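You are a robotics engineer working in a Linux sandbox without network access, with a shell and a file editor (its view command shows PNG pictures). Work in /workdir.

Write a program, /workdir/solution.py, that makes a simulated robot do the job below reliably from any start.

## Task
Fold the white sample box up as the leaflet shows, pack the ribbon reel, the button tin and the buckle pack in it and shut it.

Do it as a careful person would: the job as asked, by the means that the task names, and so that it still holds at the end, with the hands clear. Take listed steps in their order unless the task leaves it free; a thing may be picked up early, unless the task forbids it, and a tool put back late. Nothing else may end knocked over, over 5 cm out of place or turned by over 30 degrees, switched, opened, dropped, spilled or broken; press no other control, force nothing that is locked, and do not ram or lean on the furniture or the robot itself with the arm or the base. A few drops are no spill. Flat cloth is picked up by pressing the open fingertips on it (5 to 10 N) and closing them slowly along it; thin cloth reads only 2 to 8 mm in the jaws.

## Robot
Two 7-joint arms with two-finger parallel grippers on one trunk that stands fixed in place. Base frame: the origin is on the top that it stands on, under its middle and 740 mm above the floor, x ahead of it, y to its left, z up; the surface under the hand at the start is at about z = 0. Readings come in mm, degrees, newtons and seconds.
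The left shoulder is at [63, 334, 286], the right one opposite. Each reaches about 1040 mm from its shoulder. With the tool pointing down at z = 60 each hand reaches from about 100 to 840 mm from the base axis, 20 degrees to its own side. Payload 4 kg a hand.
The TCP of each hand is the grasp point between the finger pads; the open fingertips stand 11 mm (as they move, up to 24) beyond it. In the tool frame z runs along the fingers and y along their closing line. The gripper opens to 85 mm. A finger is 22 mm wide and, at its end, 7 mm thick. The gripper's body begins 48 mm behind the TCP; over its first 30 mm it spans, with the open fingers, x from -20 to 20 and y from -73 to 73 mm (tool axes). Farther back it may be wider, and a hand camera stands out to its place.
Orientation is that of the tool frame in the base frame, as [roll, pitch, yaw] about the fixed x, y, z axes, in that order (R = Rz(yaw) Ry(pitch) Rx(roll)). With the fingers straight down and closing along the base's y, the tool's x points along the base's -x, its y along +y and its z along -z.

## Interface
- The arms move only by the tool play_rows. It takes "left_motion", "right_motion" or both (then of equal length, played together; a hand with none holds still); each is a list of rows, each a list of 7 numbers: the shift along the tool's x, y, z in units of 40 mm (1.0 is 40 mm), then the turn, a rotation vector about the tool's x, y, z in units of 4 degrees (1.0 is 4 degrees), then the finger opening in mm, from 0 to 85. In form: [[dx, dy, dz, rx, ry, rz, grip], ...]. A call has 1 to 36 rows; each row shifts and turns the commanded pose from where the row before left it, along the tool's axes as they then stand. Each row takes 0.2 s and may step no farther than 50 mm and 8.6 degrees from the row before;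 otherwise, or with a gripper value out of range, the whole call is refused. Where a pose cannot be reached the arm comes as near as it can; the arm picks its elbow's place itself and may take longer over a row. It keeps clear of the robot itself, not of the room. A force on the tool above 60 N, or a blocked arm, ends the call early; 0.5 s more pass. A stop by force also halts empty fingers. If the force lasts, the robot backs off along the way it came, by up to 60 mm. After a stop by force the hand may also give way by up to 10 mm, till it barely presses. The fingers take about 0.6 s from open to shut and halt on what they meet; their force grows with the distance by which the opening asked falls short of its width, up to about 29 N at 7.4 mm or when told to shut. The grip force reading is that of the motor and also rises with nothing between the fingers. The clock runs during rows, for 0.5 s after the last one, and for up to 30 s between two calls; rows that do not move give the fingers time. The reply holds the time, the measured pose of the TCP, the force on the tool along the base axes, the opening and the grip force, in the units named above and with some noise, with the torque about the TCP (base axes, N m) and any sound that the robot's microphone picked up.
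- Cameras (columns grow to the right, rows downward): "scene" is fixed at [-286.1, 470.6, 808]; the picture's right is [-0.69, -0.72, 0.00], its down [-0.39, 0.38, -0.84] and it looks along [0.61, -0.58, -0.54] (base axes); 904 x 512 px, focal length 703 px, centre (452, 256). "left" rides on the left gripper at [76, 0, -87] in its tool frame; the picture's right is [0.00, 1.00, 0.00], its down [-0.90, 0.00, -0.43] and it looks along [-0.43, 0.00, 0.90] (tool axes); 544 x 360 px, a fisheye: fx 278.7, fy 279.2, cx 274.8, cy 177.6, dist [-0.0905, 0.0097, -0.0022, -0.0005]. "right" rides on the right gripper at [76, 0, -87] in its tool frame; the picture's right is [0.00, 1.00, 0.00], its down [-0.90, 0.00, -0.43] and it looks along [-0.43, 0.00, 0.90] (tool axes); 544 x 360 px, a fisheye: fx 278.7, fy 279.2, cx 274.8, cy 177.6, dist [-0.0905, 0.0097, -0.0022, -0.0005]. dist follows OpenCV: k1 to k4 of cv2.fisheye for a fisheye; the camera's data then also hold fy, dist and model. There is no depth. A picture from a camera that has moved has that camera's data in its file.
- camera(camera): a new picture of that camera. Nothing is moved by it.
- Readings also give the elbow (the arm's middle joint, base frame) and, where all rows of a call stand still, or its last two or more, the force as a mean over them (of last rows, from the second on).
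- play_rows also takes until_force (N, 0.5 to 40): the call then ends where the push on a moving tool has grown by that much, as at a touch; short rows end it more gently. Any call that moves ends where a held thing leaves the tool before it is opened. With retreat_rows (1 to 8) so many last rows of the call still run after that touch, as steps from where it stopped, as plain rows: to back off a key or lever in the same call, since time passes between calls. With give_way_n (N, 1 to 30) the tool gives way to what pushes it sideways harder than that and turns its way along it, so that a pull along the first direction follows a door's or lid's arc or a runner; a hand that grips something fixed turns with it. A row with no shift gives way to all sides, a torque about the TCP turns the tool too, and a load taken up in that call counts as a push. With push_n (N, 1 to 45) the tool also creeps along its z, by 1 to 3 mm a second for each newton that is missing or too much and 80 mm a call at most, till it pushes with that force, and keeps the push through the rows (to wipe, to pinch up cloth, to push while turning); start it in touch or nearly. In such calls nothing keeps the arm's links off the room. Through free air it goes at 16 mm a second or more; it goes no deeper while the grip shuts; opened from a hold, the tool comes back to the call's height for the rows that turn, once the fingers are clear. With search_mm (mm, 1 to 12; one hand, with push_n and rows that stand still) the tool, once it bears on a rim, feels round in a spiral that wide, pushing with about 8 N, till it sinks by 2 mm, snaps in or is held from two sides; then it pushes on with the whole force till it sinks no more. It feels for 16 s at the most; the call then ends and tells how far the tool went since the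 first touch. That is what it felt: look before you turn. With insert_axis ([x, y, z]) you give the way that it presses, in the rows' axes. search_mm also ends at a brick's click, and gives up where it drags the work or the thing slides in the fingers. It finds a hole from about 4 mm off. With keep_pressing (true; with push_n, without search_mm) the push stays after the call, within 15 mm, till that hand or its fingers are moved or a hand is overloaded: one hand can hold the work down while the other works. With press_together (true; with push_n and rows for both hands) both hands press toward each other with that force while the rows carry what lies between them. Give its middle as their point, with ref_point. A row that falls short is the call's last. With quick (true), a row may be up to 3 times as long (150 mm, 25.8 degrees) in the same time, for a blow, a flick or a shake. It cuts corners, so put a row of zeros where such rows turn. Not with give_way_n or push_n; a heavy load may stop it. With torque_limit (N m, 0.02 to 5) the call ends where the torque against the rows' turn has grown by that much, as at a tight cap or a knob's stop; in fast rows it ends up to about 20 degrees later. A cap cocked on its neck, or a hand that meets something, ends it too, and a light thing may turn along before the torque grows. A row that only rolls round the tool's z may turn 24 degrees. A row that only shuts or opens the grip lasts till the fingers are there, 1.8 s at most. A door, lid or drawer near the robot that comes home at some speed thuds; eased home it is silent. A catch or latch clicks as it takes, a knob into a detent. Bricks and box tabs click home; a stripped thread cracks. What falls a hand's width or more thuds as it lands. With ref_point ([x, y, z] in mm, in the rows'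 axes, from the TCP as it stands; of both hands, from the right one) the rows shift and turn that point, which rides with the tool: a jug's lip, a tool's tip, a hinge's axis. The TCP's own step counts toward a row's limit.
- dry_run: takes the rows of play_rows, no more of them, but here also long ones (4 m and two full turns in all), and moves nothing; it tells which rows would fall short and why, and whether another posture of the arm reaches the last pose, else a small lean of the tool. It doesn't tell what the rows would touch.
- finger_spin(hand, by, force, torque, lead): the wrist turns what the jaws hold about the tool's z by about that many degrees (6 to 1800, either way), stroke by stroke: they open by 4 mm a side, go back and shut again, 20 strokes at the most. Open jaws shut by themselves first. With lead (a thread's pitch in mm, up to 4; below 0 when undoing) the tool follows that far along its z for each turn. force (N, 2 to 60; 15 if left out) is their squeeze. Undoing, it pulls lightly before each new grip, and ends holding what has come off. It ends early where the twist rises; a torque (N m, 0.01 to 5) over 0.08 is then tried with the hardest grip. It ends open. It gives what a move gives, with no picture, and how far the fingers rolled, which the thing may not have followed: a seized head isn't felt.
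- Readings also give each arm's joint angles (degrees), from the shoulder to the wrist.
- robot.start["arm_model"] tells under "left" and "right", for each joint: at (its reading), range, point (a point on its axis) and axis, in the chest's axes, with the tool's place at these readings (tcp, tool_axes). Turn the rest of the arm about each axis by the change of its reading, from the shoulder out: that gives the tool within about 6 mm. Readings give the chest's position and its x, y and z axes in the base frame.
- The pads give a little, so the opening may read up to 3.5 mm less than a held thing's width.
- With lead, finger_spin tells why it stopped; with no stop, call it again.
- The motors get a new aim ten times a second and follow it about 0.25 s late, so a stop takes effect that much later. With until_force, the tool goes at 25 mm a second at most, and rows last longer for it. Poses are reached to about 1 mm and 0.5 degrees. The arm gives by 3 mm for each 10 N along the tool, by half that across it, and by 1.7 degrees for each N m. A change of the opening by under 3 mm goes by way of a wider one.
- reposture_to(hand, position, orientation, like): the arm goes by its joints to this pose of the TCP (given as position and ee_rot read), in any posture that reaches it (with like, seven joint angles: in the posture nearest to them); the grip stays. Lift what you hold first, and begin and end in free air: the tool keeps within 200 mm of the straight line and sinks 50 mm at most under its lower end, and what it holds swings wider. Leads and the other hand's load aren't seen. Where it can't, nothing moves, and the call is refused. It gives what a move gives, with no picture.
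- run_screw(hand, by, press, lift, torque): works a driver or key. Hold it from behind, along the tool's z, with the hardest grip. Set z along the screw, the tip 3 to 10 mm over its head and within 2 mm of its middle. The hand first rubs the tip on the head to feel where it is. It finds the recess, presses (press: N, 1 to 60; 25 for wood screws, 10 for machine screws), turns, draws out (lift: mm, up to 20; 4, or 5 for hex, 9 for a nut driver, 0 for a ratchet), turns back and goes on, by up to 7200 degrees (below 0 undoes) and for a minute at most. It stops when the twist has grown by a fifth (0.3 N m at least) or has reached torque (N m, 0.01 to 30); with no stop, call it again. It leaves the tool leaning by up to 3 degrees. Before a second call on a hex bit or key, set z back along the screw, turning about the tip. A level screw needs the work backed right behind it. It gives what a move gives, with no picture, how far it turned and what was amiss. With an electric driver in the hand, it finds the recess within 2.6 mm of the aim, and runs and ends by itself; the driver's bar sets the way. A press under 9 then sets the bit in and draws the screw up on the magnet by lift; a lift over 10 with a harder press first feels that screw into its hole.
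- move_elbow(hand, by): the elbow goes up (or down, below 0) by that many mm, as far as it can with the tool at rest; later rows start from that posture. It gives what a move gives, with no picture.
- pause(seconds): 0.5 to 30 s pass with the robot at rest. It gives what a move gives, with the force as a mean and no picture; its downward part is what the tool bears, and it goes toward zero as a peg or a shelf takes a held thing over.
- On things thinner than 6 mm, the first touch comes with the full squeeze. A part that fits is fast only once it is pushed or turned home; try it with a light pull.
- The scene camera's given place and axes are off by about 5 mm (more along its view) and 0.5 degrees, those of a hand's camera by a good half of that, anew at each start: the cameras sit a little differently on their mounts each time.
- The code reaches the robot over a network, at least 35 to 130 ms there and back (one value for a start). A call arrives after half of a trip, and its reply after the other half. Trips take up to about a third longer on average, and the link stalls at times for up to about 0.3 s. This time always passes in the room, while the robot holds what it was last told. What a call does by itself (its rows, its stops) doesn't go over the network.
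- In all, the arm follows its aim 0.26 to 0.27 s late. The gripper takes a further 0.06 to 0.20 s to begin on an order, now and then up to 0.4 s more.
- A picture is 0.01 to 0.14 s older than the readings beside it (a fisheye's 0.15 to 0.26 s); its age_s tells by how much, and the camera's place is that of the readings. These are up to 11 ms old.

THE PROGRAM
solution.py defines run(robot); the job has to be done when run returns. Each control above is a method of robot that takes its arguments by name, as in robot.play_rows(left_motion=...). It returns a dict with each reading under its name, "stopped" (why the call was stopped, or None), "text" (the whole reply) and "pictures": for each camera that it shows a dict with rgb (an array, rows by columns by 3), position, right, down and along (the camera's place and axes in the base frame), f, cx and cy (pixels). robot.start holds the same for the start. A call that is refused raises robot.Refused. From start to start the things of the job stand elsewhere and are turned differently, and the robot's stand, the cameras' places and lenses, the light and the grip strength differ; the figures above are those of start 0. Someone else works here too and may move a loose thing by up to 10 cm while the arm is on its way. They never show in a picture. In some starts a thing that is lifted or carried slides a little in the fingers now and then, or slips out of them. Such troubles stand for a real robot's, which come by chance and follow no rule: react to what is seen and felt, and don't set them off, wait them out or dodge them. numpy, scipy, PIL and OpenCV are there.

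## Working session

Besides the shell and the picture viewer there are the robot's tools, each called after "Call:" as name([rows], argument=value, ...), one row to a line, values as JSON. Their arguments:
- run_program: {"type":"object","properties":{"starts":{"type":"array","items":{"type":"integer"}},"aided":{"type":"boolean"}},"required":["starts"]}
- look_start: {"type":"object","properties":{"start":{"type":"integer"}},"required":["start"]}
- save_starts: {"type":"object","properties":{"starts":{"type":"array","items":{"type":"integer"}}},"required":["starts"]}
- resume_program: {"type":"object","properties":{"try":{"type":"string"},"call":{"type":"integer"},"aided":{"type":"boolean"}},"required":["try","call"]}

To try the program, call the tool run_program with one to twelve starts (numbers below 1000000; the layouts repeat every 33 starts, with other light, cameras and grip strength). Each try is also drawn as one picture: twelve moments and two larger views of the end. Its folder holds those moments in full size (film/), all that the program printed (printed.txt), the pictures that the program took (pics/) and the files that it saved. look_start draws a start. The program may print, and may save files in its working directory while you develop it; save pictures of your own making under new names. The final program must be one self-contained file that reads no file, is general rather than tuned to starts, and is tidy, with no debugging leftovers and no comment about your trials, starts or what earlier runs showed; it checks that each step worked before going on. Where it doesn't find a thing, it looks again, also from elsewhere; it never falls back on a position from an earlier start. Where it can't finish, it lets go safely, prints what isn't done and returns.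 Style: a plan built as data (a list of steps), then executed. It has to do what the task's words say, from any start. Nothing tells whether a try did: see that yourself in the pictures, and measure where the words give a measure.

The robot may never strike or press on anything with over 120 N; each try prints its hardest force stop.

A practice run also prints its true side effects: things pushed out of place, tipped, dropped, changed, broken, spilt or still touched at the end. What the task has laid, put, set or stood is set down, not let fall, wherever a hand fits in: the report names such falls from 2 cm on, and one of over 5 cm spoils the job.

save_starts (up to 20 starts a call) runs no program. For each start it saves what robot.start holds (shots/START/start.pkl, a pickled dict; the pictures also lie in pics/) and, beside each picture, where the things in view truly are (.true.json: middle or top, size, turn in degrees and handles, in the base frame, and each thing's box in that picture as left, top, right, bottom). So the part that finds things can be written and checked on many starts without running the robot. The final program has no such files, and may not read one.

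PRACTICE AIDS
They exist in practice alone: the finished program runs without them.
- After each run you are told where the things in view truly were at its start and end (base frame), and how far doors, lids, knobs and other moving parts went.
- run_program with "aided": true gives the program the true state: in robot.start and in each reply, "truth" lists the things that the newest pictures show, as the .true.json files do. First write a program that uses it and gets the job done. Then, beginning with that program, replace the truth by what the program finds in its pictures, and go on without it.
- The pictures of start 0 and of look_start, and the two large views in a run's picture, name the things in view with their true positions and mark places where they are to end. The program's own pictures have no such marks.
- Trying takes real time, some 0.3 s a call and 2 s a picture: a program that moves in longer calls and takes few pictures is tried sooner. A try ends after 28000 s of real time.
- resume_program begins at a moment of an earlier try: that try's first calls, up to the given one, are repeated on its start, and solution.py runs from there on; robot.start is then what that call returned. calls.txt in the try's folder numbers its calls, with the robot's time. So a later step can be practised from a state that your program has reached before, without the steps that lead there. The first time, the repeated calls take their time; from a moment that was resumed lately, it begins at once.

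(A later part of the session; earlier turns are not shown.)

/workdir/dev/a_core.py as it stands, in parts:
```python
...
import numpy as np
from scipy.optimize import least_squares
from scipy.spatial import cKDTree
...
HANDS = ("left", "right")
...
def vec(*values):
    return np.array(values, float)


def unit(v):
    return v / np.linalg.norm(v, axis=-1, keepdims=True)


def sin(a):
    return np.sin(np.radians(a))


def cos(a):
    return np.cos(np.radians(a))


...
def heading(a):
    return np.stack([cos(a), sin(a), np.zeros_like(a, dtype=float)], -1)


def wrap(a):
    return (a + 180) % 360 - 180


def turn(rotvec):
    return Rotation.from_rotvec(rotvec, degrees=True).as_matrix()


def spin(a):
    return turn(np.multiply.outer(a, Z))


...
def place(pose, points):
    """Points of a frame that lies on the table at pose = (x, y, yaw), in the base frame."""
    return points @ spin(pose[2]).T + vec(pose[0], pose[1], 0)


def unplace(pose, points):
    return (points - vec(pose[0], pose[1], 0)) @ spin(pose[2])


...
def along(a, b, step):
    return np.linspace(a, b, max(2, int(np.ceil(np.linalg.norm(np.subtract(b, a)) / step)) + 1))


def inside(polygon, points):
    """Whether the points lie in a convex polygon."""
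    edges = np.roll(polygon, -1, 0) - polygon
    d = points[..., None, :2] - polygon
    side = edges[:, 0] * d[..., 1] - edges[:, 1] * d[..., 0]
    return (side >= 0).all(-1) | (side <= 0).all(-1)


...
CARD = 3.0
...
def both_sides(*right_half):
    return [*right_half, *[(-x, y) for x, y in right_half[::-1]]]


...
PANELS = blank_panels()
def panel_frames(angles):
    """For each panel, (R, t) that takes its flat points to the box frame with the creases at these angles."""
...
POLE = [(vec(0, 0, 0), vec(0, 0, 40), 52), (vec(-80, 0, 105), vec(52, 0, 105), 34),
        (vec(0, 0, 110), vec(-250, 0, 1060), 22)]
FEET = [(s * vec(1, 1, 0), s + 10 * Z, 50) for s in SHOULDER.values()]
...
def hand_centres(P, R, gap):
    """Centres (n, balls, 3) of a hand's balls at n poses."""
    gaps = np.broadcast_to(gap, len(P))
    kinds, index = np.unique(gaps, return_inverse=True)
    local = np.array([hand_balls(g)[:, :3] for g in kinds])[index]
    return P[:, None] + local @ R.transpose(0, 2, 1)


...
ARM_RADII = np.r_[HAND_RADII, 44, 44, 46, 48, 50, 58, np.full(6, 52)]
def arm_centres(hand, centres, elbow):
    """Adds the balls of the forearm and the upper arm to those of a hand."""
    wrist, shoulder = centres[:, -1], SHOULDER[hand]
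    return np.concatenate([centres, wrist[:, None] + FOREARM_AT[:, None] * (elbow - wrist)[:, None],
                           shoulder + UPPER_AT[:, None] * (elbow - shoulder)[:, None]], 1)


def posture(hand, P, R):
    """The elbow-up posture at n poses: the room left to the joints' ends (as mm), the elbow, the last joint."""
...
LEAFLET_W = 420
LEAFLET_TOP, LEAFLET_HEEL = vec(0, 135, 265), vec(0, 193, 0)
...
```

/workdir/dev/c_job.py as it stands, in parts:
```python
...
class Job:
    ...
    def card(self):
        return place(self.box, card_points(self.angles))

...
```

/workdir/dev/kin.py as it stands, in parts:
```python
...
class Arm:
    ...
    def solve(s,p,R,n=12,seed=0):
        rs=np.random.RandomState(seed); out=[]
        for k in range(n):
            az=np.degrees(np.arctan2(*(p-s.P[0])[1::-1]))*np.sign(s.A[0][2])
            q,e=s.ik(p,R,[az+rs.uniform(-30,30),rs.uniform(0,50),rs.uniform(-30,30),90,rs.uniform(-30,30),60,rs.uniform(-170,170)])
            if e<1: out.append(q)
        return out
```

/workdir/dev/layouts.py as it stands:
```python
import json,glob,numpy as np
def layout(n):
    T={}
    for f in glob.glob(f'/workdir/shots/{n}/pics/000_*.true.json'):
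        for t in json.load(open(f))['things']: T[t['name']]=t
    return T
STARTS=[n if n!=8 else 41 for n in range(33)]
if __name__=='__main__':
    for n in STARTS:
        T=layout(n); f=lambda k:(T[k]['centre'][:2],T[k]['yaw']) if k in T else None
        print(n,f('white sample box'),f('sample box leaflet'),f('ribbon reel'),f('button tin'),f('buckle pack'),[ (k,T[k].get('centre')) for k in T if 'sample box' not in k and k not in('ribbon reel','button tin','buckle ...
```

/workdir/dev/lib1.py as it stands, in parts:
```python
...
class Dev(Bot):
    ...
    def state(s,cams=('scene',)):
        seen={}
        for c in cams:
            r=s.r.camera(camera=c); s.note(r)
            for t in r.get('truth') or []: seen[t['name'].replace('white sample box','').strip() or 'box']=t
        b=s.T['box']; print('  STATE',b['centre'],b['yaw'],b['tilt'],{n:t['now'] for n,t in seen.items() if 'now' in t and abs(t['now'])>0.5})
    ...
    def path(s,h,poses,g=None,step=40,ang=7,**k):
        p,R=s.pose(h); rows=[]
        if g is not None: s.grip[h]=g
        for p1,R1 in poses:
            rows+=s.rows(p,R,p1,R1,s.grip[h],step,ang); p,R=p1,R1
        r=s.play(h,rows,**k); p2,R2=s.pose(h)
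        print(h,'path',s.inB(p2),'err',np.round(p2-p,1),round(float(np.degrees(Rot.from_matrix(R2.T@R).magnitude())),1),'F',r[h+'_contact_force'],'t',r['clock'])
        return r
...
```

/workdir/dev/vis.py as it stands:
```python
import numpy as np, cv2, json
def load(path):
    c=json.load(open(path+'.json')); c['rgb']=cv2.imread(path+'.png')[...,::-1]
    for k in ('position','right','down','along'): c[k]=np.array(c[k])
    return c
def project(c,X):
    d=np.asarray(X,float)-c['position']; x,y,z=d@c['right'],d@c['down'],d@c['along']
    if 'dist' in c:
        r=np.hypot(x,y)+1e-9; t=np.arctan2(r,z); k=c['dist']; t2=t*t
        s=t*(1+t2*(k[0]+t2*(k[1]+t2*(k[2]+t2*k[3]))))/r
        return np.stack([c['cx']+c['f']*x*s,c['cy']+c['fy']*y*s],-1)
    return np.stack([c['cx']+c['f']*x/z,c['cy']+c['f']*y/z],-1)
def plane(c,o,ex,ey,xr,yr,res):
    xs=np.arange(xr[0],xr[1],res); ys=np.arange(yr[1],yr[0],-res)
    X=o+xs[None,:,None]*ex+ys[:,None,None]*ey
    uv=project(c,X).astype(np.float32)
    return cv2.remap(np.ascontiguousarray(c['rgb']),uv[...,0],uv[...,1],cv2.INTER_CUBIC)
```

View /workdir/tmp/col.png

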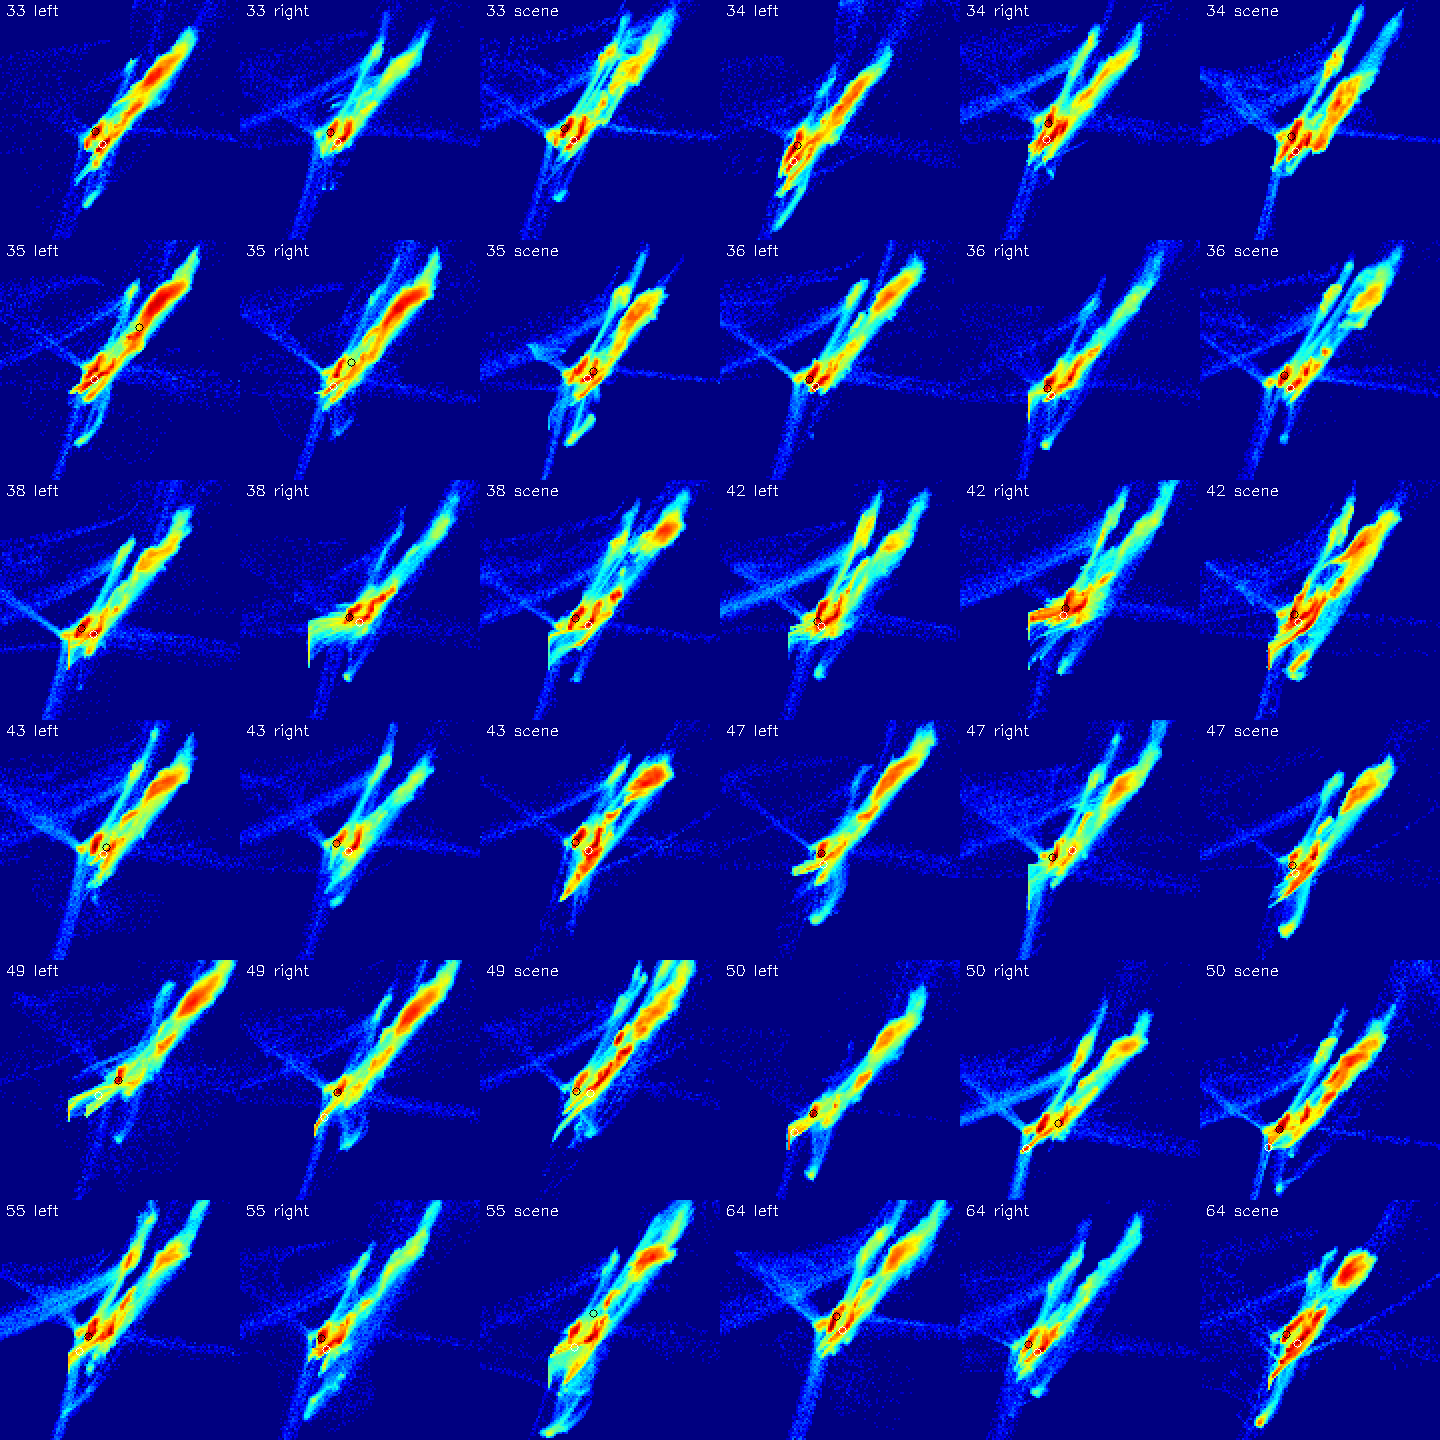

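```bash
cd /workdir; cat > tmp/col2.py <<'E'
import sys,glob; sys.path.insert(0,'/workdir/dev')
import numpy as np, cv2
from vis import *
tiles=[]
for n,k in ((50,4),(50,1),(49,4),(47,2),(42,2),(38,4)):
    f=sorted(glob.glob(f'runs/048_start{n}/pics/0[0-9][1-9]_[lr]*.png')+glob.glob(f'runs/048_start{n}/pics/010_[lr]*.png'))[k]
    c=load(f[:-4]); im=np.log(cv2.GaussianBlur(c['rgb'].astype(np.float32),(0,0),1.5)+4)
    g=im[...,1]-0.58*im[...,0]-0.42*im[...,2]; w=im[...,0]-im[...,2]
    tiles.append(np.hstack([c['rgb'][...,::-1],cv2.applyColorMap(np.clip((g+0.04)/0.12*255,0,255).astype(np.uint8),cv2.COLORMAP_JET),cv2.applyColorMap(np.clip(w/0.7*255,0,255).astype(np.uint8),cv2.COLORMAP_JET)]))
cv2.imwrite('tmp/col.png',cv2.resize(np.vstack(tiles),None,fx=0.8,fy=0.8,interpolation=cv2.INTER_AREA))
E
python3 tmp/col2.py
```

```text
(no output)
```

View /workdir/tmp/col.png

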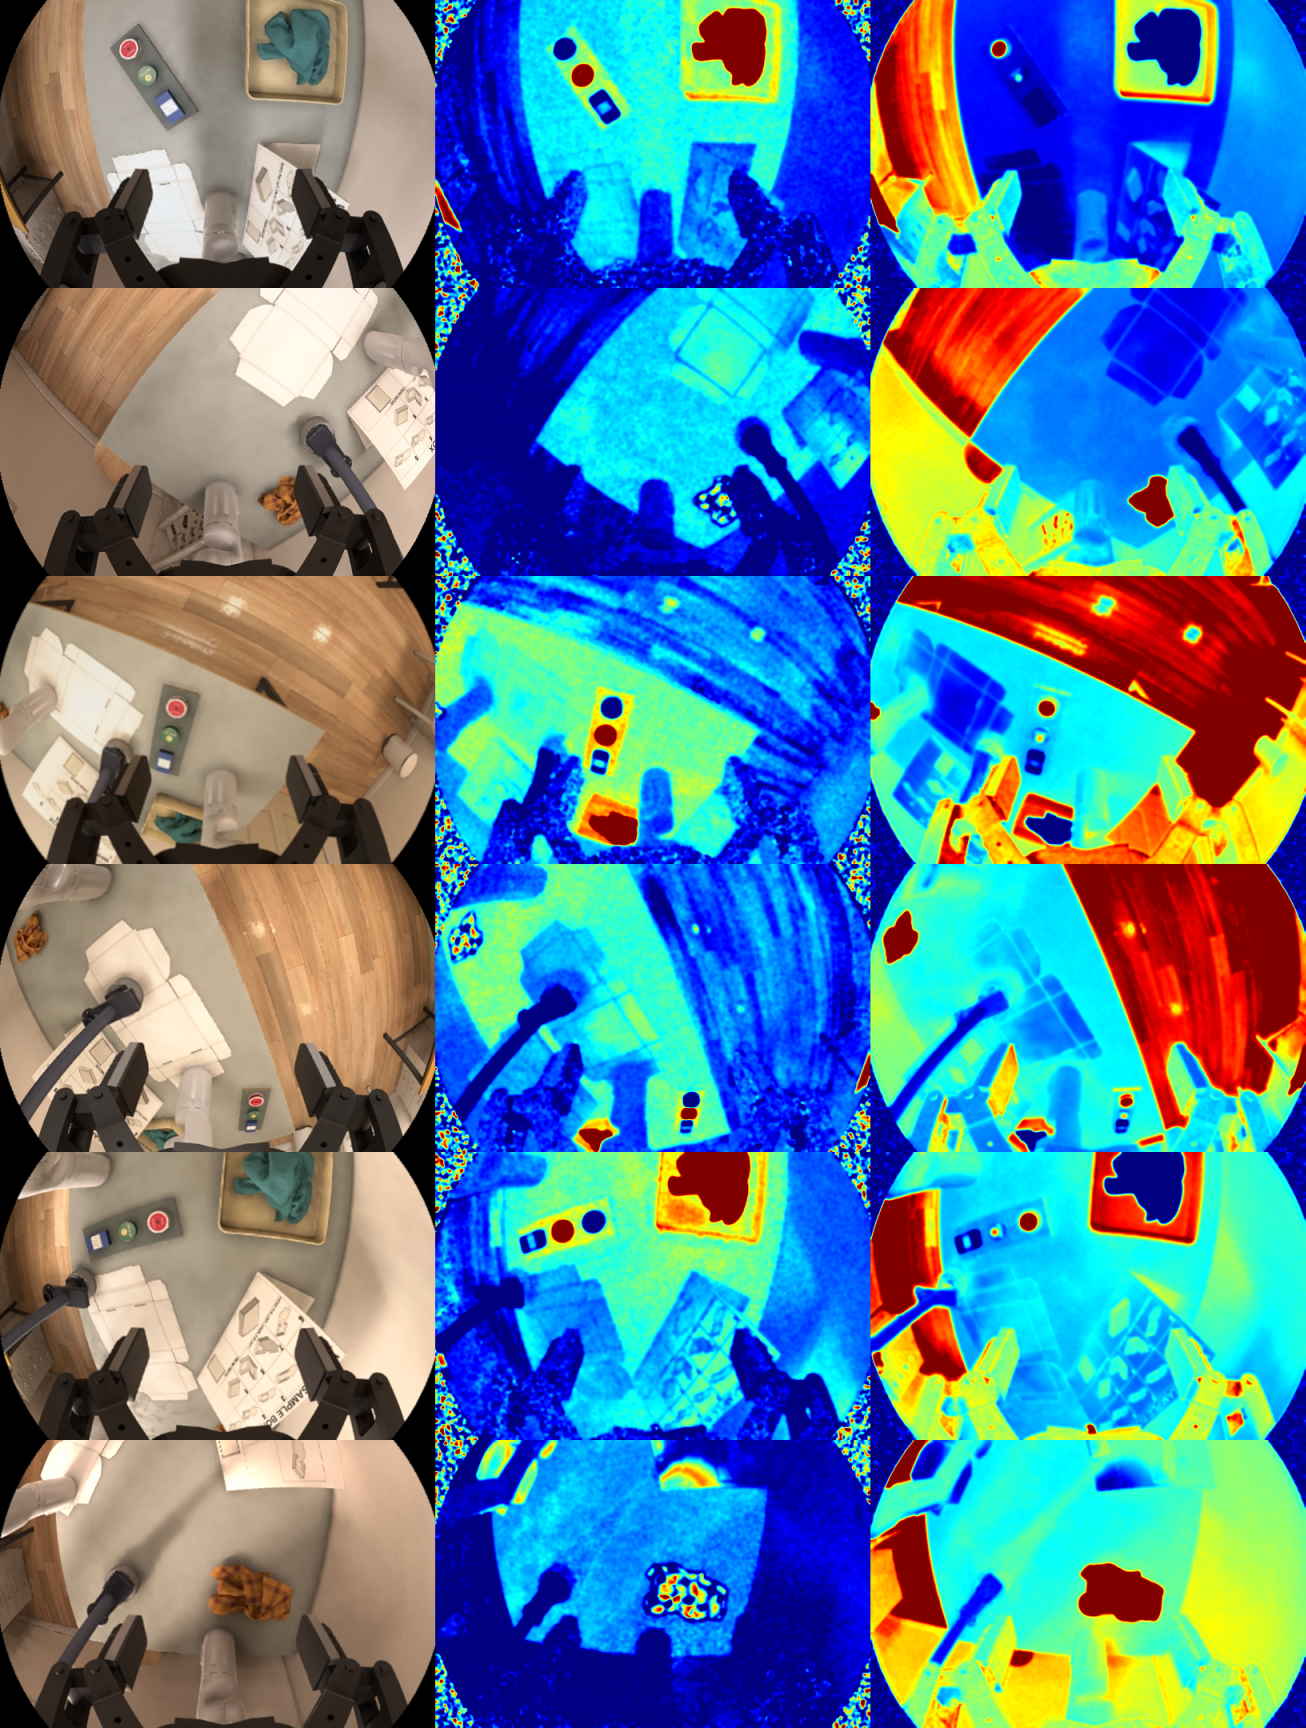

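```bash
cd /workdir; cat runs/048_start43/pics/004_left.json; echo; cat runs/048_start43/calls.txt | cut -c1-150 | head -8; cat > tmp/q.py <<'E'
import sys,glob; sys.path.insert(0,'/workdir/dev')
import numpy as np, cv2
from vis import *; from layouts import *
np.set_printoptions(precision=2,suppress=True,linewidth=200)
tiles=[]
for n in (33,34,35,36,38,42,43,47,49,50,55,64):
    T=layout(n%33); row=[]
    for name in ('ribbon reel','button tin','buckle pack'):
        p=np.array(T[name]['centre'][:2]+[27.])
        cs=[load(f[:-4]) for f in sorted(glob.glob(f'runs/048_start{n}/pics/*_[lr]*.png'))]
        cs=[c for c in cs if (lambda uv:40<uv[0]<500 and 20<uv[1]<210)(project(c,p))]
        c=min(cs,key=lambda c:np.linalg.norm(c['position']-p))
        row.append(plane(c,p,np.array([1.,0,0]),np.array([0,1.,0]),(-60,60),(-60,60),1))
    tiles.append(np.vstack(row))
cv2.imwrite('tmp/col.png',np.hstack(tiles)[...,::-1])
E
python3 tmp/q.py
```

```text
{"position": [296.2, 585.4, 524.8], "right": [0.4, 0.9165, -0.0008], "down": [0.8274, -0.3607, 0.4304], "along": [0.3941, -0.1728, -0.9027], "f": 278.7, "cx": 274.8, "cy": 177.6, "fy": 279.2, "dist": [-0.0905, 0.0097, -0.0022, -0.0005], "model": "fisheye", "age_s": 0.206}
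1 1.8 s play_rows
2 3.4 s play_rows
3 4.6 s play_rows
4 5.1 s camera
5 8.8 s play_rows
6 9.3 s camera
7 12.9 s play_rows
8 13.4 s camera
```

View /workdir/tmp/col.png

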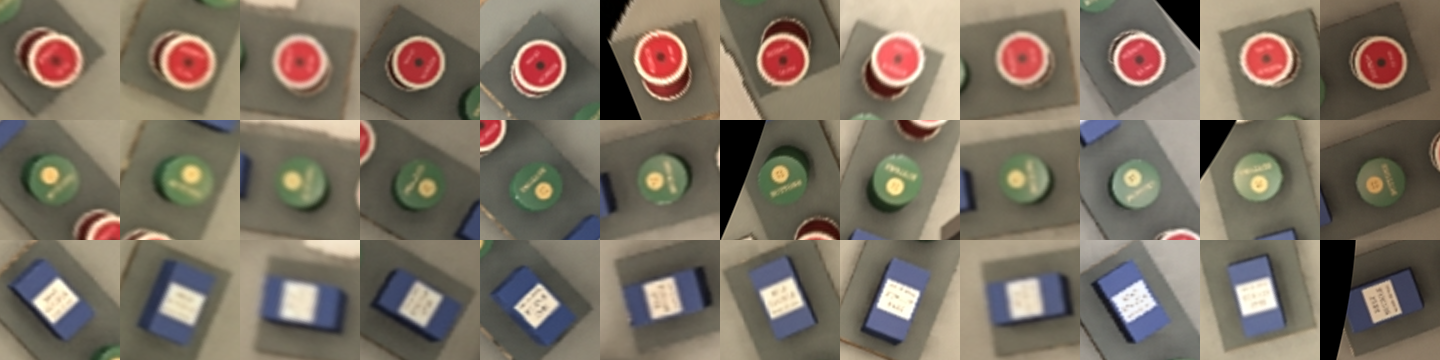

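```bash
cd /workdir; cat > dev/d_sight.py <<'E'


# ---------------------------------------------------------------- seeing

CAMERAS = HANDS + ("scene",)
FIXED_BALLS = np.array([(*p, r) for a, b, r in POLE + FEET for p in along(a, b, r)])


class View:
    """A picture as planes of lightness and colour; what the robot itself hides is NaN in them."""

    def __init__(self, camera, data, balls):
        self.camera = camera
        self.position = vec(*data["position"])
        self.axes = np.array([data[key] for key in ("right", "down", "along")])
        self.focal, self.centre = vec(data["f"], data.get("fy", data["f"])), vec(data["cx"], data["cy"])
        self.lens = data.get("dist")
        rgb = data["rgb"].astype(np.float32)
        red, green, blue = np.log(cv2.GaussianBlur(rgb, (0, 0), 1.2) + 4).transpose(2, 0, 1)
        self.light = np.log(cv2.GaussianBlur(rgb, (0, 0), 0.6).mean(2) + 4)
        self.green, self.warm, self.red = green - 0.58 * red - 0.42 * blue, red - blue, red - green
        self.plain = (np.maximum(red, green) < np.log(246)) & (self.light > np.log(60)) & (self.warm < 0.48)
        self.hidden = self.covered(balls)
        self.light[self.hidden] = np.nan

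    def bent(self, angle):
        """How far from the middle, in focal lengths, a ray at this angle to the axis lands."""
        if self.lens is None:
            return np.tan(np.minimum(angle, 1.4))
        return angle * np.polyval([*self.lens[::-1], 1], np.minimum(angle, 1.3) ** 2)

    def covered(self, balls):
        height, width = self.light.shape
        flat = (np.mgrid[1:height:3, 1:width:3][::-1].transpose(1, 2, 0) - self.centre) / self.focal
        angles = np.linspace(0, 1.3, 200)
        angle = np.interp(np.linalg.norm(flat, axis=2), self.bent(angles), angles)[..., None]
        rays = np.dstack([np.sin(angle) * unit(flat + 1e-9), np.cos(angle)]) @ self.axes
        to = balls[:, :3] - self.position
        grazing = (to ** 2).sum(1) - balls[:, 3] ** 2
        apart = grazing > 45 ** 2
        mask = (rays @ to[apart].T > np.sqrt(grazing[apart])).any(2) | (angle[..., 0] > 1.03)
        return cv2.resize(mask.astype(np.uint8), (width, height), interpolation=cv2.INTER_NEAREST) > 0

    def project(self, points, error=np.zeros(6)):
        """Pixels of points; error is the shift and turn of the camera on its mount."""
        q = ((points - self.position) @ self.axes.T - error[:3]) @ turn(error[3:])
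        off_axis = np.hypot(q[..., :1], q[..., 1:2]) + 1e-9
        return self.centre + self.focal * q[..., :2] / off_axis * self.bent(np.arctan2(off_axis, q[..., 2:]))

    @staticmethod
    def read(plane, pixels):
        return cv2.remap(plane, pixels.astype(np.float32), None, cv2.INTER_LINEAR, borderValue=np.nan)


def mean_seen(values, unseen=0.0):
    count = np.isfinite(values).sum(0)
    return np.where(count > 0, np.nansum(values, 0) / np.maximum(count, 1), unseen)


def level_grid(middle, cells, step, z=0.0):
    """Points (x, y, 3) of a level square with so many cells each way from its middle."""
    grid = np.mgrid[-cells:cells + 1, -cells:cells + 1, :1][..., 0].transpose(1, 2, 0) * float(step)
    return grid + vec(middle[0], middle[1], z)


def match(evidence, points, weights, middle, span, yaws, step):
    """The pose within span of middle at which the weighted points gather the most evidence, and how much."""
    cells, rim = int(span / step), int(np.hypot(points[:, 0], points[:, 1]).max() / step) + 1
    scores = np.zeros((len(yaws), 2 * cells + 1, 2 * cells + 1))
    for z in np.unique(points[:, 2]):
        layer = evidence(level_grid(middle, cells + rim, step, z)).astype(np.float32)
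        here = points[:, 2] == z
        for score, yaw in zip(scores, yaws):
            kernel = np.zeros((2 * rim + 1, 2 * rim + 1), np.float32)
            np.add.at(kernel, tuple(np.round(points[here] @ spin(yaw).T / step).astype(int).T[:2] + rim), weights[here])
            score += cv2.matchTemplate(layer, kernel, cv2.TM_CCORR)
    k, i, j = np.unravel_index(scores.argmax(), scores.shape)
    return vec(middle[0] + (i - cells) * step, middle[1] + (j - cells) * step, yaws[k]), scores.max()


def pattern(outlines, band, step, z=0.0, depth=None):
    """Points in a flat shape (to some depth) that weigh 1 in all, and points round it that weigh -1."""
    grid = level_grid((0, 0), int((max(abs(o).max() for o in outlines) + band) / step) + 1, step, z)
    filled = ndimage.binary_closing(np.any([inside(o, grid) for o in outlines], 0))
    core = filled & (ndimage.distance_transform_edt(filled) * step <= (depth or np.inf))
    ring = ~filled & (ndimage.distance_transform_edt(~filled) * step <= band)
    return grid[core | ring], (core / core.sum() - ring / ring.sum())[core | ring]


def oblong(width, length):
    return np.array(both_sides((width / 2, -length / 2), (width / 2, length / 2)))


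def disc(width):
    return width / 2 * heading(np.arange(0, 360, 15))[:, :2]


TABLE, BOARD, BOARD_HEIGHT = oblong(1500, 800), oblong(100, 280), 9.0
THINGS = {"ribbon reel": (disc(52), 19.0), "button tin": (disc(50), 18.0), "buckle pack": (oblong(42, 75), 18.0)}
CREASES = [name for name in PANELS if name != "floor"]


def card_rim(step=7):
    """For each panel, points along its edge as cut and the direction out of the panel at each."""
    rims = {}
    for name, (*_, outline) in PANELS.items():
        corners = np.c_[outline, np.full(len(outline), CARD / 2)]
        points, outward = [], []
        for a, b in zip(corners, np.roll(corners, -1, 0)):
            run = along(a, b, step)[1:-1]
            normal = np.cross(unit(b - a), Z)
            points += [*run]
            outward += [normal * np.sign(normal @ (a - corners.mean(0)))] * len(run)
        rims[name] = np.array(points), np.array(outward)
    return rims


RIMS = card_rim()


class Sight:
    """Finds things in pictures.  It keeps an estimate, with its spread, of the box's pose, of the angles
    of its creases and of how each camera sits on its mount."""

    def __init__(self):
        self.state = np.zeros(3 + len(CREASES) + 6 * len(CAMERAS))
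        self.spread = np.diag(np.r_[np.full(3 + len(CREASES), 0.2), [2, 2, 3, 0.3, 0.3, 0.3] * 2, 6, 6, 10, 0.6, 0.6, 0.6] ** 2)
        self.table_green = {}

    @property
    def box(self):
        return self.state[:3].copy()

    @property
    def angles(self):
        return dict(zip(CREASES, self.state[3:]))

    @staticmethod
    def mount(camera):
        return 3 + len(CREASES) + 6 * CAMERAS.index(camera) + np.arange(6)

    def expect(self, index, value, doubt):
        self.state[index] = value
        self.spread[index, :] = self.spread[:, index] = 0
        self.spread[index, index] = np.square(doubt)

    def expect_box(self, pose, doubt):
        self.expect([0, 1, 2], pose, vec(doubt, doubt, doubt / 3))

    def expect_angle(self, name, angle, doubt):
        self.expect(3 + CREASES.index(name), angle, doubt)

    def learn_table_colour(self, views):
        """For each camera: the table is the greenest of the large, dull areas."""
        for camera in CAMERAS:
            green = np.concatenate([v.green[v.plain & ~v.hidden] for v in views if v.camera == camera])
            counts, edges = np.histogram(green, 200, (-0.1, 0.1))
            counts = ndimage.gaussian_filter1d(counts.astype(float), 2)
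            peaks = np.flatnonzero((counts == ndimage.maximum_filter1d(counts, 9)) & (counts > 0.2 * counts.max()))
            self.table_green[camera] = edges[peaks[-1]]

    def plane(self, view, kind):
        """How much each pixel looks like a kind of thing."""
        tint = view.green - self.table_green[view.camera]
        table = view.plain & (abs(tint) < 0.014) & ~view.hidden
        usual = np.median(view.light[table]) if table.sum() > 2000 else 5.0
        table &= view.light < usual + 0.27
        if kind == "table":
            value = table
        elif kind == "card":
            value = 1.0 * (~table & (view.light > usual + 0.05) & (view.warm < 0.42)) - table
        elif kind == "board":
            value = np.clip((usual - view.light) / 0.3, -0.5, 1) + np.clip(tint / 0.025, -1, 1)
            value[(abs(tint) > 0.07) | (view.warm > 0.48)] = 1
        elif kind == "ribbon reel":
            value = (view.red > 0.5) & (tint < -0.25) & (view.warm - view.red < 0.25)
        elif kind == "button tin":
            value = (tint > 0.075) & (view.red < -0.03) & (view.warm > -0.25)
        else:
            value = (view.warm < -0.22) & (tint < 0)
        return np.where(view.hidden, np.nan, value).astype(np.float32)

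    def evidence(self, views, kind, combine=mean_seen):
        """A function that tells how much points of the room look like a kind of thing in these views."""
        planes = [self.plane(view, kind) for view in views]
        return lambda points: combine(np.array([
            view.read(plane, view.project(points, self.state[self.mount(view.camera)]))
            for view, plane in zip(views, planes)]))

    def find_table(self, views):
        """The table's pose, with y toward either long edge."""
        evidence = self.evidence(views, "table")
        pose, _ = match(evidence, *pattern([TABLE], 80, 16), (0, 0), 800, np.arange(0, 180, 2.0), 16)
        return match(evidence, *pattern([TABLE], 24, 6, depth=24), pose, 42, pose[2] + np.arange(-3, 3.1, 0.5), 6)

    def find_leaflet(self, views, table):
        """The pose of the middle of the leaflet's lower edge, with y the way that it leans."""
        points, weights = pattern([oblong(LEAFLET_W, 264)], 33, 11)
        height = np.round((points[:, 1] + 132) / 33) / 9
        points = points[:, :1] * X + (height + 1 / 18)[:, None] * LEAFLET_TOP
        points[:, 2] = np.maximum(points[:, 2], 0)
        evidence = self.evidence(views, "card")
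        yaws = table[2] + np.r_[np.arange(-48, 49, 6), np.arange(132, 229, 6)]
        pose, _ = match(evidence, points, weights, table, 500, yaws, 12)
        return match(evidence, points, weights, pose, 25, pose[2] + np.arange(-6, 6.1, 1.5), 5)

    def find_blank(self, views, table):
        outlines = [panel[3] for panel in PANELS.values()]
        evidence = self.evidence(views, "card")
        pose, _ = match(evidence, *pattern(outlines, 24, 8, depth=40), table, 600, np.arange(0, 360, 4.0), 8)
        return match(evidence, *pattern(outlines, 12, 3, depth=12), pose, 24, pose[2] + np.arange(-4, 4.1), 3)

    def find_thing(self, views, name, middle, span, base):
        """The pose of a trimming that rests at the height base."""
        outline, height = THINGS[name]
        evidence = self.evidence(views, name)
        yaws = np.arange(0, 180, 12.0) if len(outline) == 4 else [0.0]
        pose, _ = match(evidence, *pattern([outline], 16, 4, base + height), middle, span, yaws, 4)
        yaws = pose[2] + np.arange(-14, 15, 2) if len(outline) == 4 else yaws
        return match(evidence, *pattern([outline], 8, 1, base + height * 0.6), pose, 14, yaws, 1)

    def find_board(self, views, middle):
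        return match(self.evidence(views, "board"), *pattern([BOARD], 12, 3, BOARD_HEIGHT, 18), middle, 120,
                     np.arange(0, 180, 2.0), 3)

    def outline(self, view):
        """Where the box's outline should run in a view: a function of the state that gives its pixels,
        and the direction out of the box at each."""
        eye, error = unplace(self.box, view.position), self.state[self.mount(view.camera)]
        mask = np.zeros(view.light.shape, np.uint8)
        points, ends, owners = [], [], []
        for name, (R, t) in panel_frames(self.angles).items():
            rim, outward = RIMS[name]
            sight = rim - (eye - t) @ R
            face = rim - CARD / 2 * np.sign(sight[:, 2] * (sight * outward).sum(1))[:, None] * Z
            points.append(face)
            ends.append(np.array([face + np.cross(outward, Z), face + outward]) @ R.T + t)
            owners += [name] * len(rim)
            border = self.border(name) @ R.T + t
            cv2.fillPoly(mask, [np.round(view.project(place(self.box, border), error) * 8).astype(np.int32)], 1, shift=3)
        points, owners = np.vstack(points), np.array(owners)

        def pixels(state, which):
            frames = panel_frames(dict(zip(CREASES, state[3:])))
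            posed = np.vstack([points[which & (owners == name)] @ R.T + t for name, (R, t) in frames.items()])
            return view.project(place(state[:3], posed), state[self.mount(view.camera)])

        at = pixels(self.state, np.full(len(points), True))
        ahead, out = view.project(place(self.box, np.concatenate(ends, 1)), error) - at
        normal = unit(ahead[:, ::-1] * vec(1, -1) + 1e-9)
        normal *= np.sign((normal * out).sum(1))[:, None]
        beside = view.read(mask.astype(np.float32), at[:, None] + vec(-5, -3, 3.5, 6)[:, None] * normal[:, None])
        which = (beside[:, :2] > 0.5).all(1) & (beside[:, 2:] < 0.5).all(1)
        return lambda state: pixels(state, which), normal[which]

    @staticmethod
    def border(name):
        corners = np.c_[PANELS[name][3], np.full(len(PANELS[name][3]), CARD / 2)]
        return np.vstack([along(a, b, 15) for a, b in zip(corners, np.roll(corners, -1, 0))])

    def edges(self, view, reach):
        """Measures across the outline for the edge of the card.  Gives the offsets found, how they change
        with the state, and how many places were in view."""
        pixels, normal = self.outline(view)
        at = pixels(self.state)
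        steps = np.arange(-reach - 2, reach + 2.1, 0.5)
        if not len(at):
            return np.zeros(0), np.zeros((0, len(self.state))), 0
        lines = view.read(view.light, at[:, None] + steps[:, None] * normal[:, None])
        seen = np.isfinite(lines).all(1)
        lines = np.nan_to_num(lines)
        fall = lines[:, :-4] - lines[:, 4:]
        merit = np.minimum(fall, 0.3) + 0.3 * fall
        best = (merit * (1 - 0.5 * (steps[2:-2] / (reach + 1)) ** 2))[:, 2:-2].argmax(1) + 2
        near = best[:, None] + np.arange(-2, 3)
        peak = np.take_along_axis(fall, near, 1)
        weight = np.maximum(peak - 0.5 * peak[:, 2:3], 0) + 1e-9
        offset = (weight * steps[2:-2][near]).sum(1) / weight.sum(1)
        good = seen & (peak[:, 2] > 0.06) & (peak[:, 2] >= peak.max(1) - 0.01) & (lines.min(1) > np.log(55))
        slopes = np.zeros((len(at), len(self.state)))
        for i in np.r_[:3 + len(CREASES), self.mount(view.camera)]:
            slopes[:, i] = ((pixels(self.state + 0.1 * np.eye(len(self.state))[i]) - at) * normal).sum(1) / 0.1
        return offset[good], slopes[good], seen.sum()

    def fit(self, views):
        """Improves the estimate by the box's outline in these views.  Gives the share of the outline that
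        agrees with it, and how many places of it were in view."""
        before, belief = self.state.copy(), np.linalg.inv(self.spread)
        for reach, scale in ((10, 4.0), (6, 2.0), (4, 1.0), (3, 0.7)):
            offsets, slopes, counts = zip(*[self.edges(view, reach) for view in views])
            offsets, slopes, change = np.concatenate(offsets), np.vstack(slopes), np.zeros(len(before))
            for _ in range(6):
                misfit = offsets - slopes @ change
                weighted = slopes.T / (1 + (misfit / scale) ** 2) ** 2 / (2.5 * scale) ** 2
                knowledge = belief + weighted @ slopes
                change = np.linalg.solve(knowledge, weighted @ offsets + belief @ (before - self.state))
            self.state += change
        self.spread = np.linalg.inv(knowledge)
        return (abs(misfit) < 1.5).sum() / max(sum(counts), 1), sum(counts)
E
sed -i 's/^from scipy.optimize import least_squares/from scipy import ndimage/' dev/a_core.py
cat > dev/off.py <<'E'
"""offline harness"""
import sys,glob,json,pickle,time,re; sys.path.insert(0,'/workdir/dev')
from layouts import *
for f in ('a_core','d_sight','b_ways'): exec(open(f'/workdir/dev/{f}.py').read())
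np.set_printoptions(precision=1,suppress=True,linewidth=200)
def data(f):
    c=json.load(open(f[:-4]+'.json')); c['rgb']=np.ascontiguousarray(cv2.imread(f)[...,::-1]); return c
CAM_AT=vec(76,0,-87); CAM_AX=np.array([[0,1,0],[-0.903,0,-0.43],[-0.43,0,0.903]])
def tool_of(c):
    R=np.array([c[k] for k in ('right','down','along')]).T@CAM_AX
    return vec(*c['position'])-R@CAM_AT,R
def balls_of(tools,gap=85):
    out=[FIXED_BALLS]
    for h,(p,R) in tools.items():
        out.append(np.c_[arm_centres(h,hand_centres(p[None],R[None],gap),posture(h,p[None],R[None])[1])[0],ARM_RADII])
    return np.vstack(out)
def survey_views(n):
    fs=sorted(glob.glob(f'/workdir/runs/048_start{n}/pics/*.png')); cs=[(f[:-4].split('_')[-1],data(f)) for f in fs]
    tools={h:tool_of(c) for h,c in cs[:2]}; views=[]
    for i,(h,c) in enumerate(cs):
        if i==3: tools['right']=tool_of(cs[6][1])
        if h in HANDS: tools[h]=tool_of(c)
        views.append(View(h,c,balls_of(tools)))
    return views
def true_pose(T):
    b=T['white sample box']; pts=[(vec(0,0),vec(*b['centre'][:2]))]
    for k,(x,y) in {'lid':(0,219.05),'lid flap':(0,322),'inner wall':(0,-169.5),'right side':(122.25,0),'left side':(-122.25,0),'front wall':(0,-112.1),'back wall':(0,112.1),'wall top':(0,-141)}.items():
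        if 'white sample box '+k in T: pts.append((vec(x,y),vec(*T['white sample box '+k]['centre'][:2])))
    a,c=(np.array(v) for v in zip(*pts)); A=(a-a.mean(0))@vec(1,0)+1j*((a-a.mean(0))@vec(0,1)); C=(c-c.mean(0))@np.array([1,1j])
    yaw=np.degrees(np.angle((C*A.conj()).sum())) if len(a)>2 else b['yaw']
    return vec(*(c.mean(0)-spin(yaw)[:2,:2]@a.mean(0)),yaw)
def diff(a,b): return vec(a[0]-b[0],a[1]-b[1],wrap(a[2]-b[2]))
SURVEYS=(33,34,35,36,38,42,43,47,49,50,55,64)
E
cat > tmp/t1.py <<'E'
exec(open('/workdir/dev/off.py').read())
for n in map(int,sys.argv[1:]) if sys.argv[1:] else SURVEYS:
    t0=time.time(); views=survey_views(n); T=layout(n%33); S=Sight(); S.learn_table_colour(views); ts=[time.time()]
    table,s1=S.find_table(views); ts.append(time.time())
    leaf,s2=S.find_leaflet(views,table); ts.append(time.time())
    box,s3=S.find_blank(views,table); ts.append(time.time())
    S.expect_box(box,10); q=S.fit(views); ts.append(time.time())
    t=T.get('sample box leaflet'); tl=t and vec(*place((*t["centre"][:2], t["yaw"]), -96 * Y)[:2], t["yaw"])
    print(n,'table',table,f'{s1:.2f} leaf',diff(leaf,tl) if t else leaf,f'{s2:.2f} blank',diff(box,true_pose(T)),f'{s3:.2f} fit',diff(S.box,true_pose(T)),f'{q[0]:.2f} {q[1]}',np.sqrt(np.diag(S.spread)[:3]))
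    s='   '; ps=[]
    for name in THINGS:
        p,sc=S.find_thing(views,name,table,750,9); ps.append(p)
        d=diff(p,vec(*T[name]['centre'][:2],T[name]['yaw'])); s+=f'{d[:2]}{(d[2]+90)%180-90 if "pack" in name else 0:.0f} {sc:.2f} '
    b,sc=S.find_board(views,np.mean(ps,0)); t=T.get('trimmings board'); ts.append(time.time())
    print(s,'board',diff(b,vec(*t['centre'][:2],t['yaw'])) if t else b,f'{sc:.2f}',np.diff([t0]+ts),np.array(list(S.table_green.values()))*1000)
E
python3 tmp/t1.py
```

```text
33 table [ 314.  -380.   134.5] 0.54 leaf [-0.1 -0.8  0.5] 0.97 blank [-0.7 -1.1 -0. ] 1.30 fit [-0.4  0.7 -0.2] 0.85 1733 [0.4 0.3 0.1]
   [ 1. -3.]0 0.54 [-111. -304.]0 0.29 [-23.  20.]82 0.35  board [ 726.3 -549.7   44. ] 0.87 [0.3 0.3 0.3 0.1 0.6 0.4] [22. 31. 43.]
34 table [ 314.  -390.   134.5] 0.50 leaf [5.  9.5 3. ] 0.98 blank [ 0.3  1.3 -0. ] 0.99 fit [ 1.1  1.1 -0. ] 0.88 1714 [0.4 0.3 0.1]
   [ 1. -5.]0 0.57 [-16.   6.]0 0.34 [-4.  2.]-1 0.34  board [ 744.7 -541.7  156. ] 0.76 [0.2 0.3 0.3 0.1 0.6 0.4] [39. 47. 20.]
35 table [-48. 214.  90.] 0.53 leaf [-94. 111.  84.] 1.02 blank [-0.2 -0.2 -0.1] 1.17 fit [ 0.9  0.2 -0.2] 0.88 1187 [0.3 0.7 0.2]
   [0. 0.]0 0.65 [-346. -192.]0 0.47 [1. 3.]-1 0.37  board [ 160.  -156.3   82. ] 1.08 [0.2 0.3 0.3 0.1 0.6 0.4] [28. 20. 21.]
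36 table [454. 240.  45.] 0.57 leaf [ 0.2 -2.3  0. ] 0.97 blank [ 2.   0.9 -0.9] 1.20 fit [ 1.   1.7 -0.2] 0.88 1340 [0.4 0.3 0.1]
   [1. 3.]0 0.59 [-10. -13.]0 0.34 [ 2. -2.]0 0.31  board [612.3 589.7  60. ] 1.00 [0.2 0.3 0.3 0.1 0.6 0.5] [24. 20. 36.]
38 table [448.  240.   44.5] 0.41 leaf [-0.7  1.6  0.5] 0.96 blank [1.2 3.  0.1] 1.09 fit [ 1.4  2.6 -0.6] 0.81 1323 [0.4 0.4 0.2]
   [3. 0.]0 0.59 [-4. -6.]0 0.32 [-2. -4.]-1 0.35  board [  1.   -2.3 179. ] 0.96 [0.3 0.3 0.3 0.1 0.6 0.5] [27. -7. 16.]
42 table [ 346. -214.   90.] 0.53 leaf [-8.8 11.2  2. ] 1.05 blank [-3.4  5.5 -0.4] 1.05 fit [-2.6  2.  -0.1] 0.87 1093 [0.4 0.8 0.2]
   [-4.  4.]0 0.62 [-3.  2.]0 0.33 [0. 1.]-1 0.39  board [ 0.3  1.  -1. ] 0.94 [0.3 0.3 0.4 0.1 0.6 0.4] [16. 14. 24.]
43 table [164. -44.  45.] 0.46 leaf [-506.7  147.5   12. ] 0.81 blank [-7.9 -0.2 -2. ] 0.99 fit [-0.4  2.4 -0.1] 0.83 963 [0.6 0.7 0.2]
   [1. 2.]0 0.55 [-3. -8.]0 0.39 [-1.  0.]-1 0.31  board [-2.   1.7 -1. ] 1.11 [0.2 0.2 0.3 0.1 0.6 0.4] [31. 31. 35.]
47 table [-100. -138.   90.] 0.60 leaf [178.  16. 111.] 0.86 blank [-0.9 -2.9  0.1] 1.22 fit [ 0.4 -0.2  0.1] 0.90 815 [0.6 0.8 0.2]
   [ 0. -5.]0 0.54 [ 3. 13.]0 0.33 [ 1. -1.]0 0.32  board [ 0.7 -1.7  0. ] 1.04 [0.2 0.2 0.3 0.1 0.6 0.4] [12. 18. 19.]
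49 table [-48. 214.  90.] 0.68 leaf [-151.    63.    70.5] 0.94 blank [ 0.7  3.5 -0. ] 0.99 fit [-0.4  0.8 -0.1] 0.95 906 [0.6 1.1 0.2]
   [-2.  0.]0 0.60 [1. 7.]0 0.30 [-1.  1.]1 0.26  board [ 2.   0.3 -1. ] 0.93 [0.2 0.3 0.3 0.1 0.5 0.4] [-1. 17. 27.]
50 table [  48. -276.   90.] 0.63 leaf [ -14. -326.   87.] 0.92 blank [-2.8 -0.7  0.3] 1.23 fit [-0.4  1.  -0.1] 0.91 1289 [0.7 0.4 0.1]
   [1. 1.]0 0.58 [-2.  0.]0 0.37 [-1.  0.]0 0.36  board [ 0. -1.  0.] 1.10 [0.2 0.3 0.3 0.1 0.6 0.5] [0. 4. 4.]
55 table [352.  90.  90.] 0.56 leaf [-1.8  0.2  2. ] 0.99 blank [2.2 1.1 0.4] 1.05 fit [ 0.2  0.3 -0.1] 0.91 1006 [0.5 0.6 0.1]
   [-1.  6.]0 0.52 [3. 1.]0 0.26 [ 0. -1.]1 0.34  board [  -1.     1.3 -179. ] 1.09 [0.2 0.3 0.3 0.1 0.6 0.4] [29. 40. 25.]
64 table [158. -44.  45.] 0.37 leaf [-6.5  9.3  2.5] 0.85 blank [-1.1  0.9 -0.3] 1.35 fit [-0.3  1.   0. ] 0.87 1037 [0.5 0.6 0.1]
   [5. 3.]0 0.60 [ 201. -166.]0 0.30 [-32.  -7.]-88 0.33  board [-3.  -0.3  0. ] 0.93 [0.2 0.3 0.3 0.1 0.6 0.5] [ 4. 54. 34.]
```

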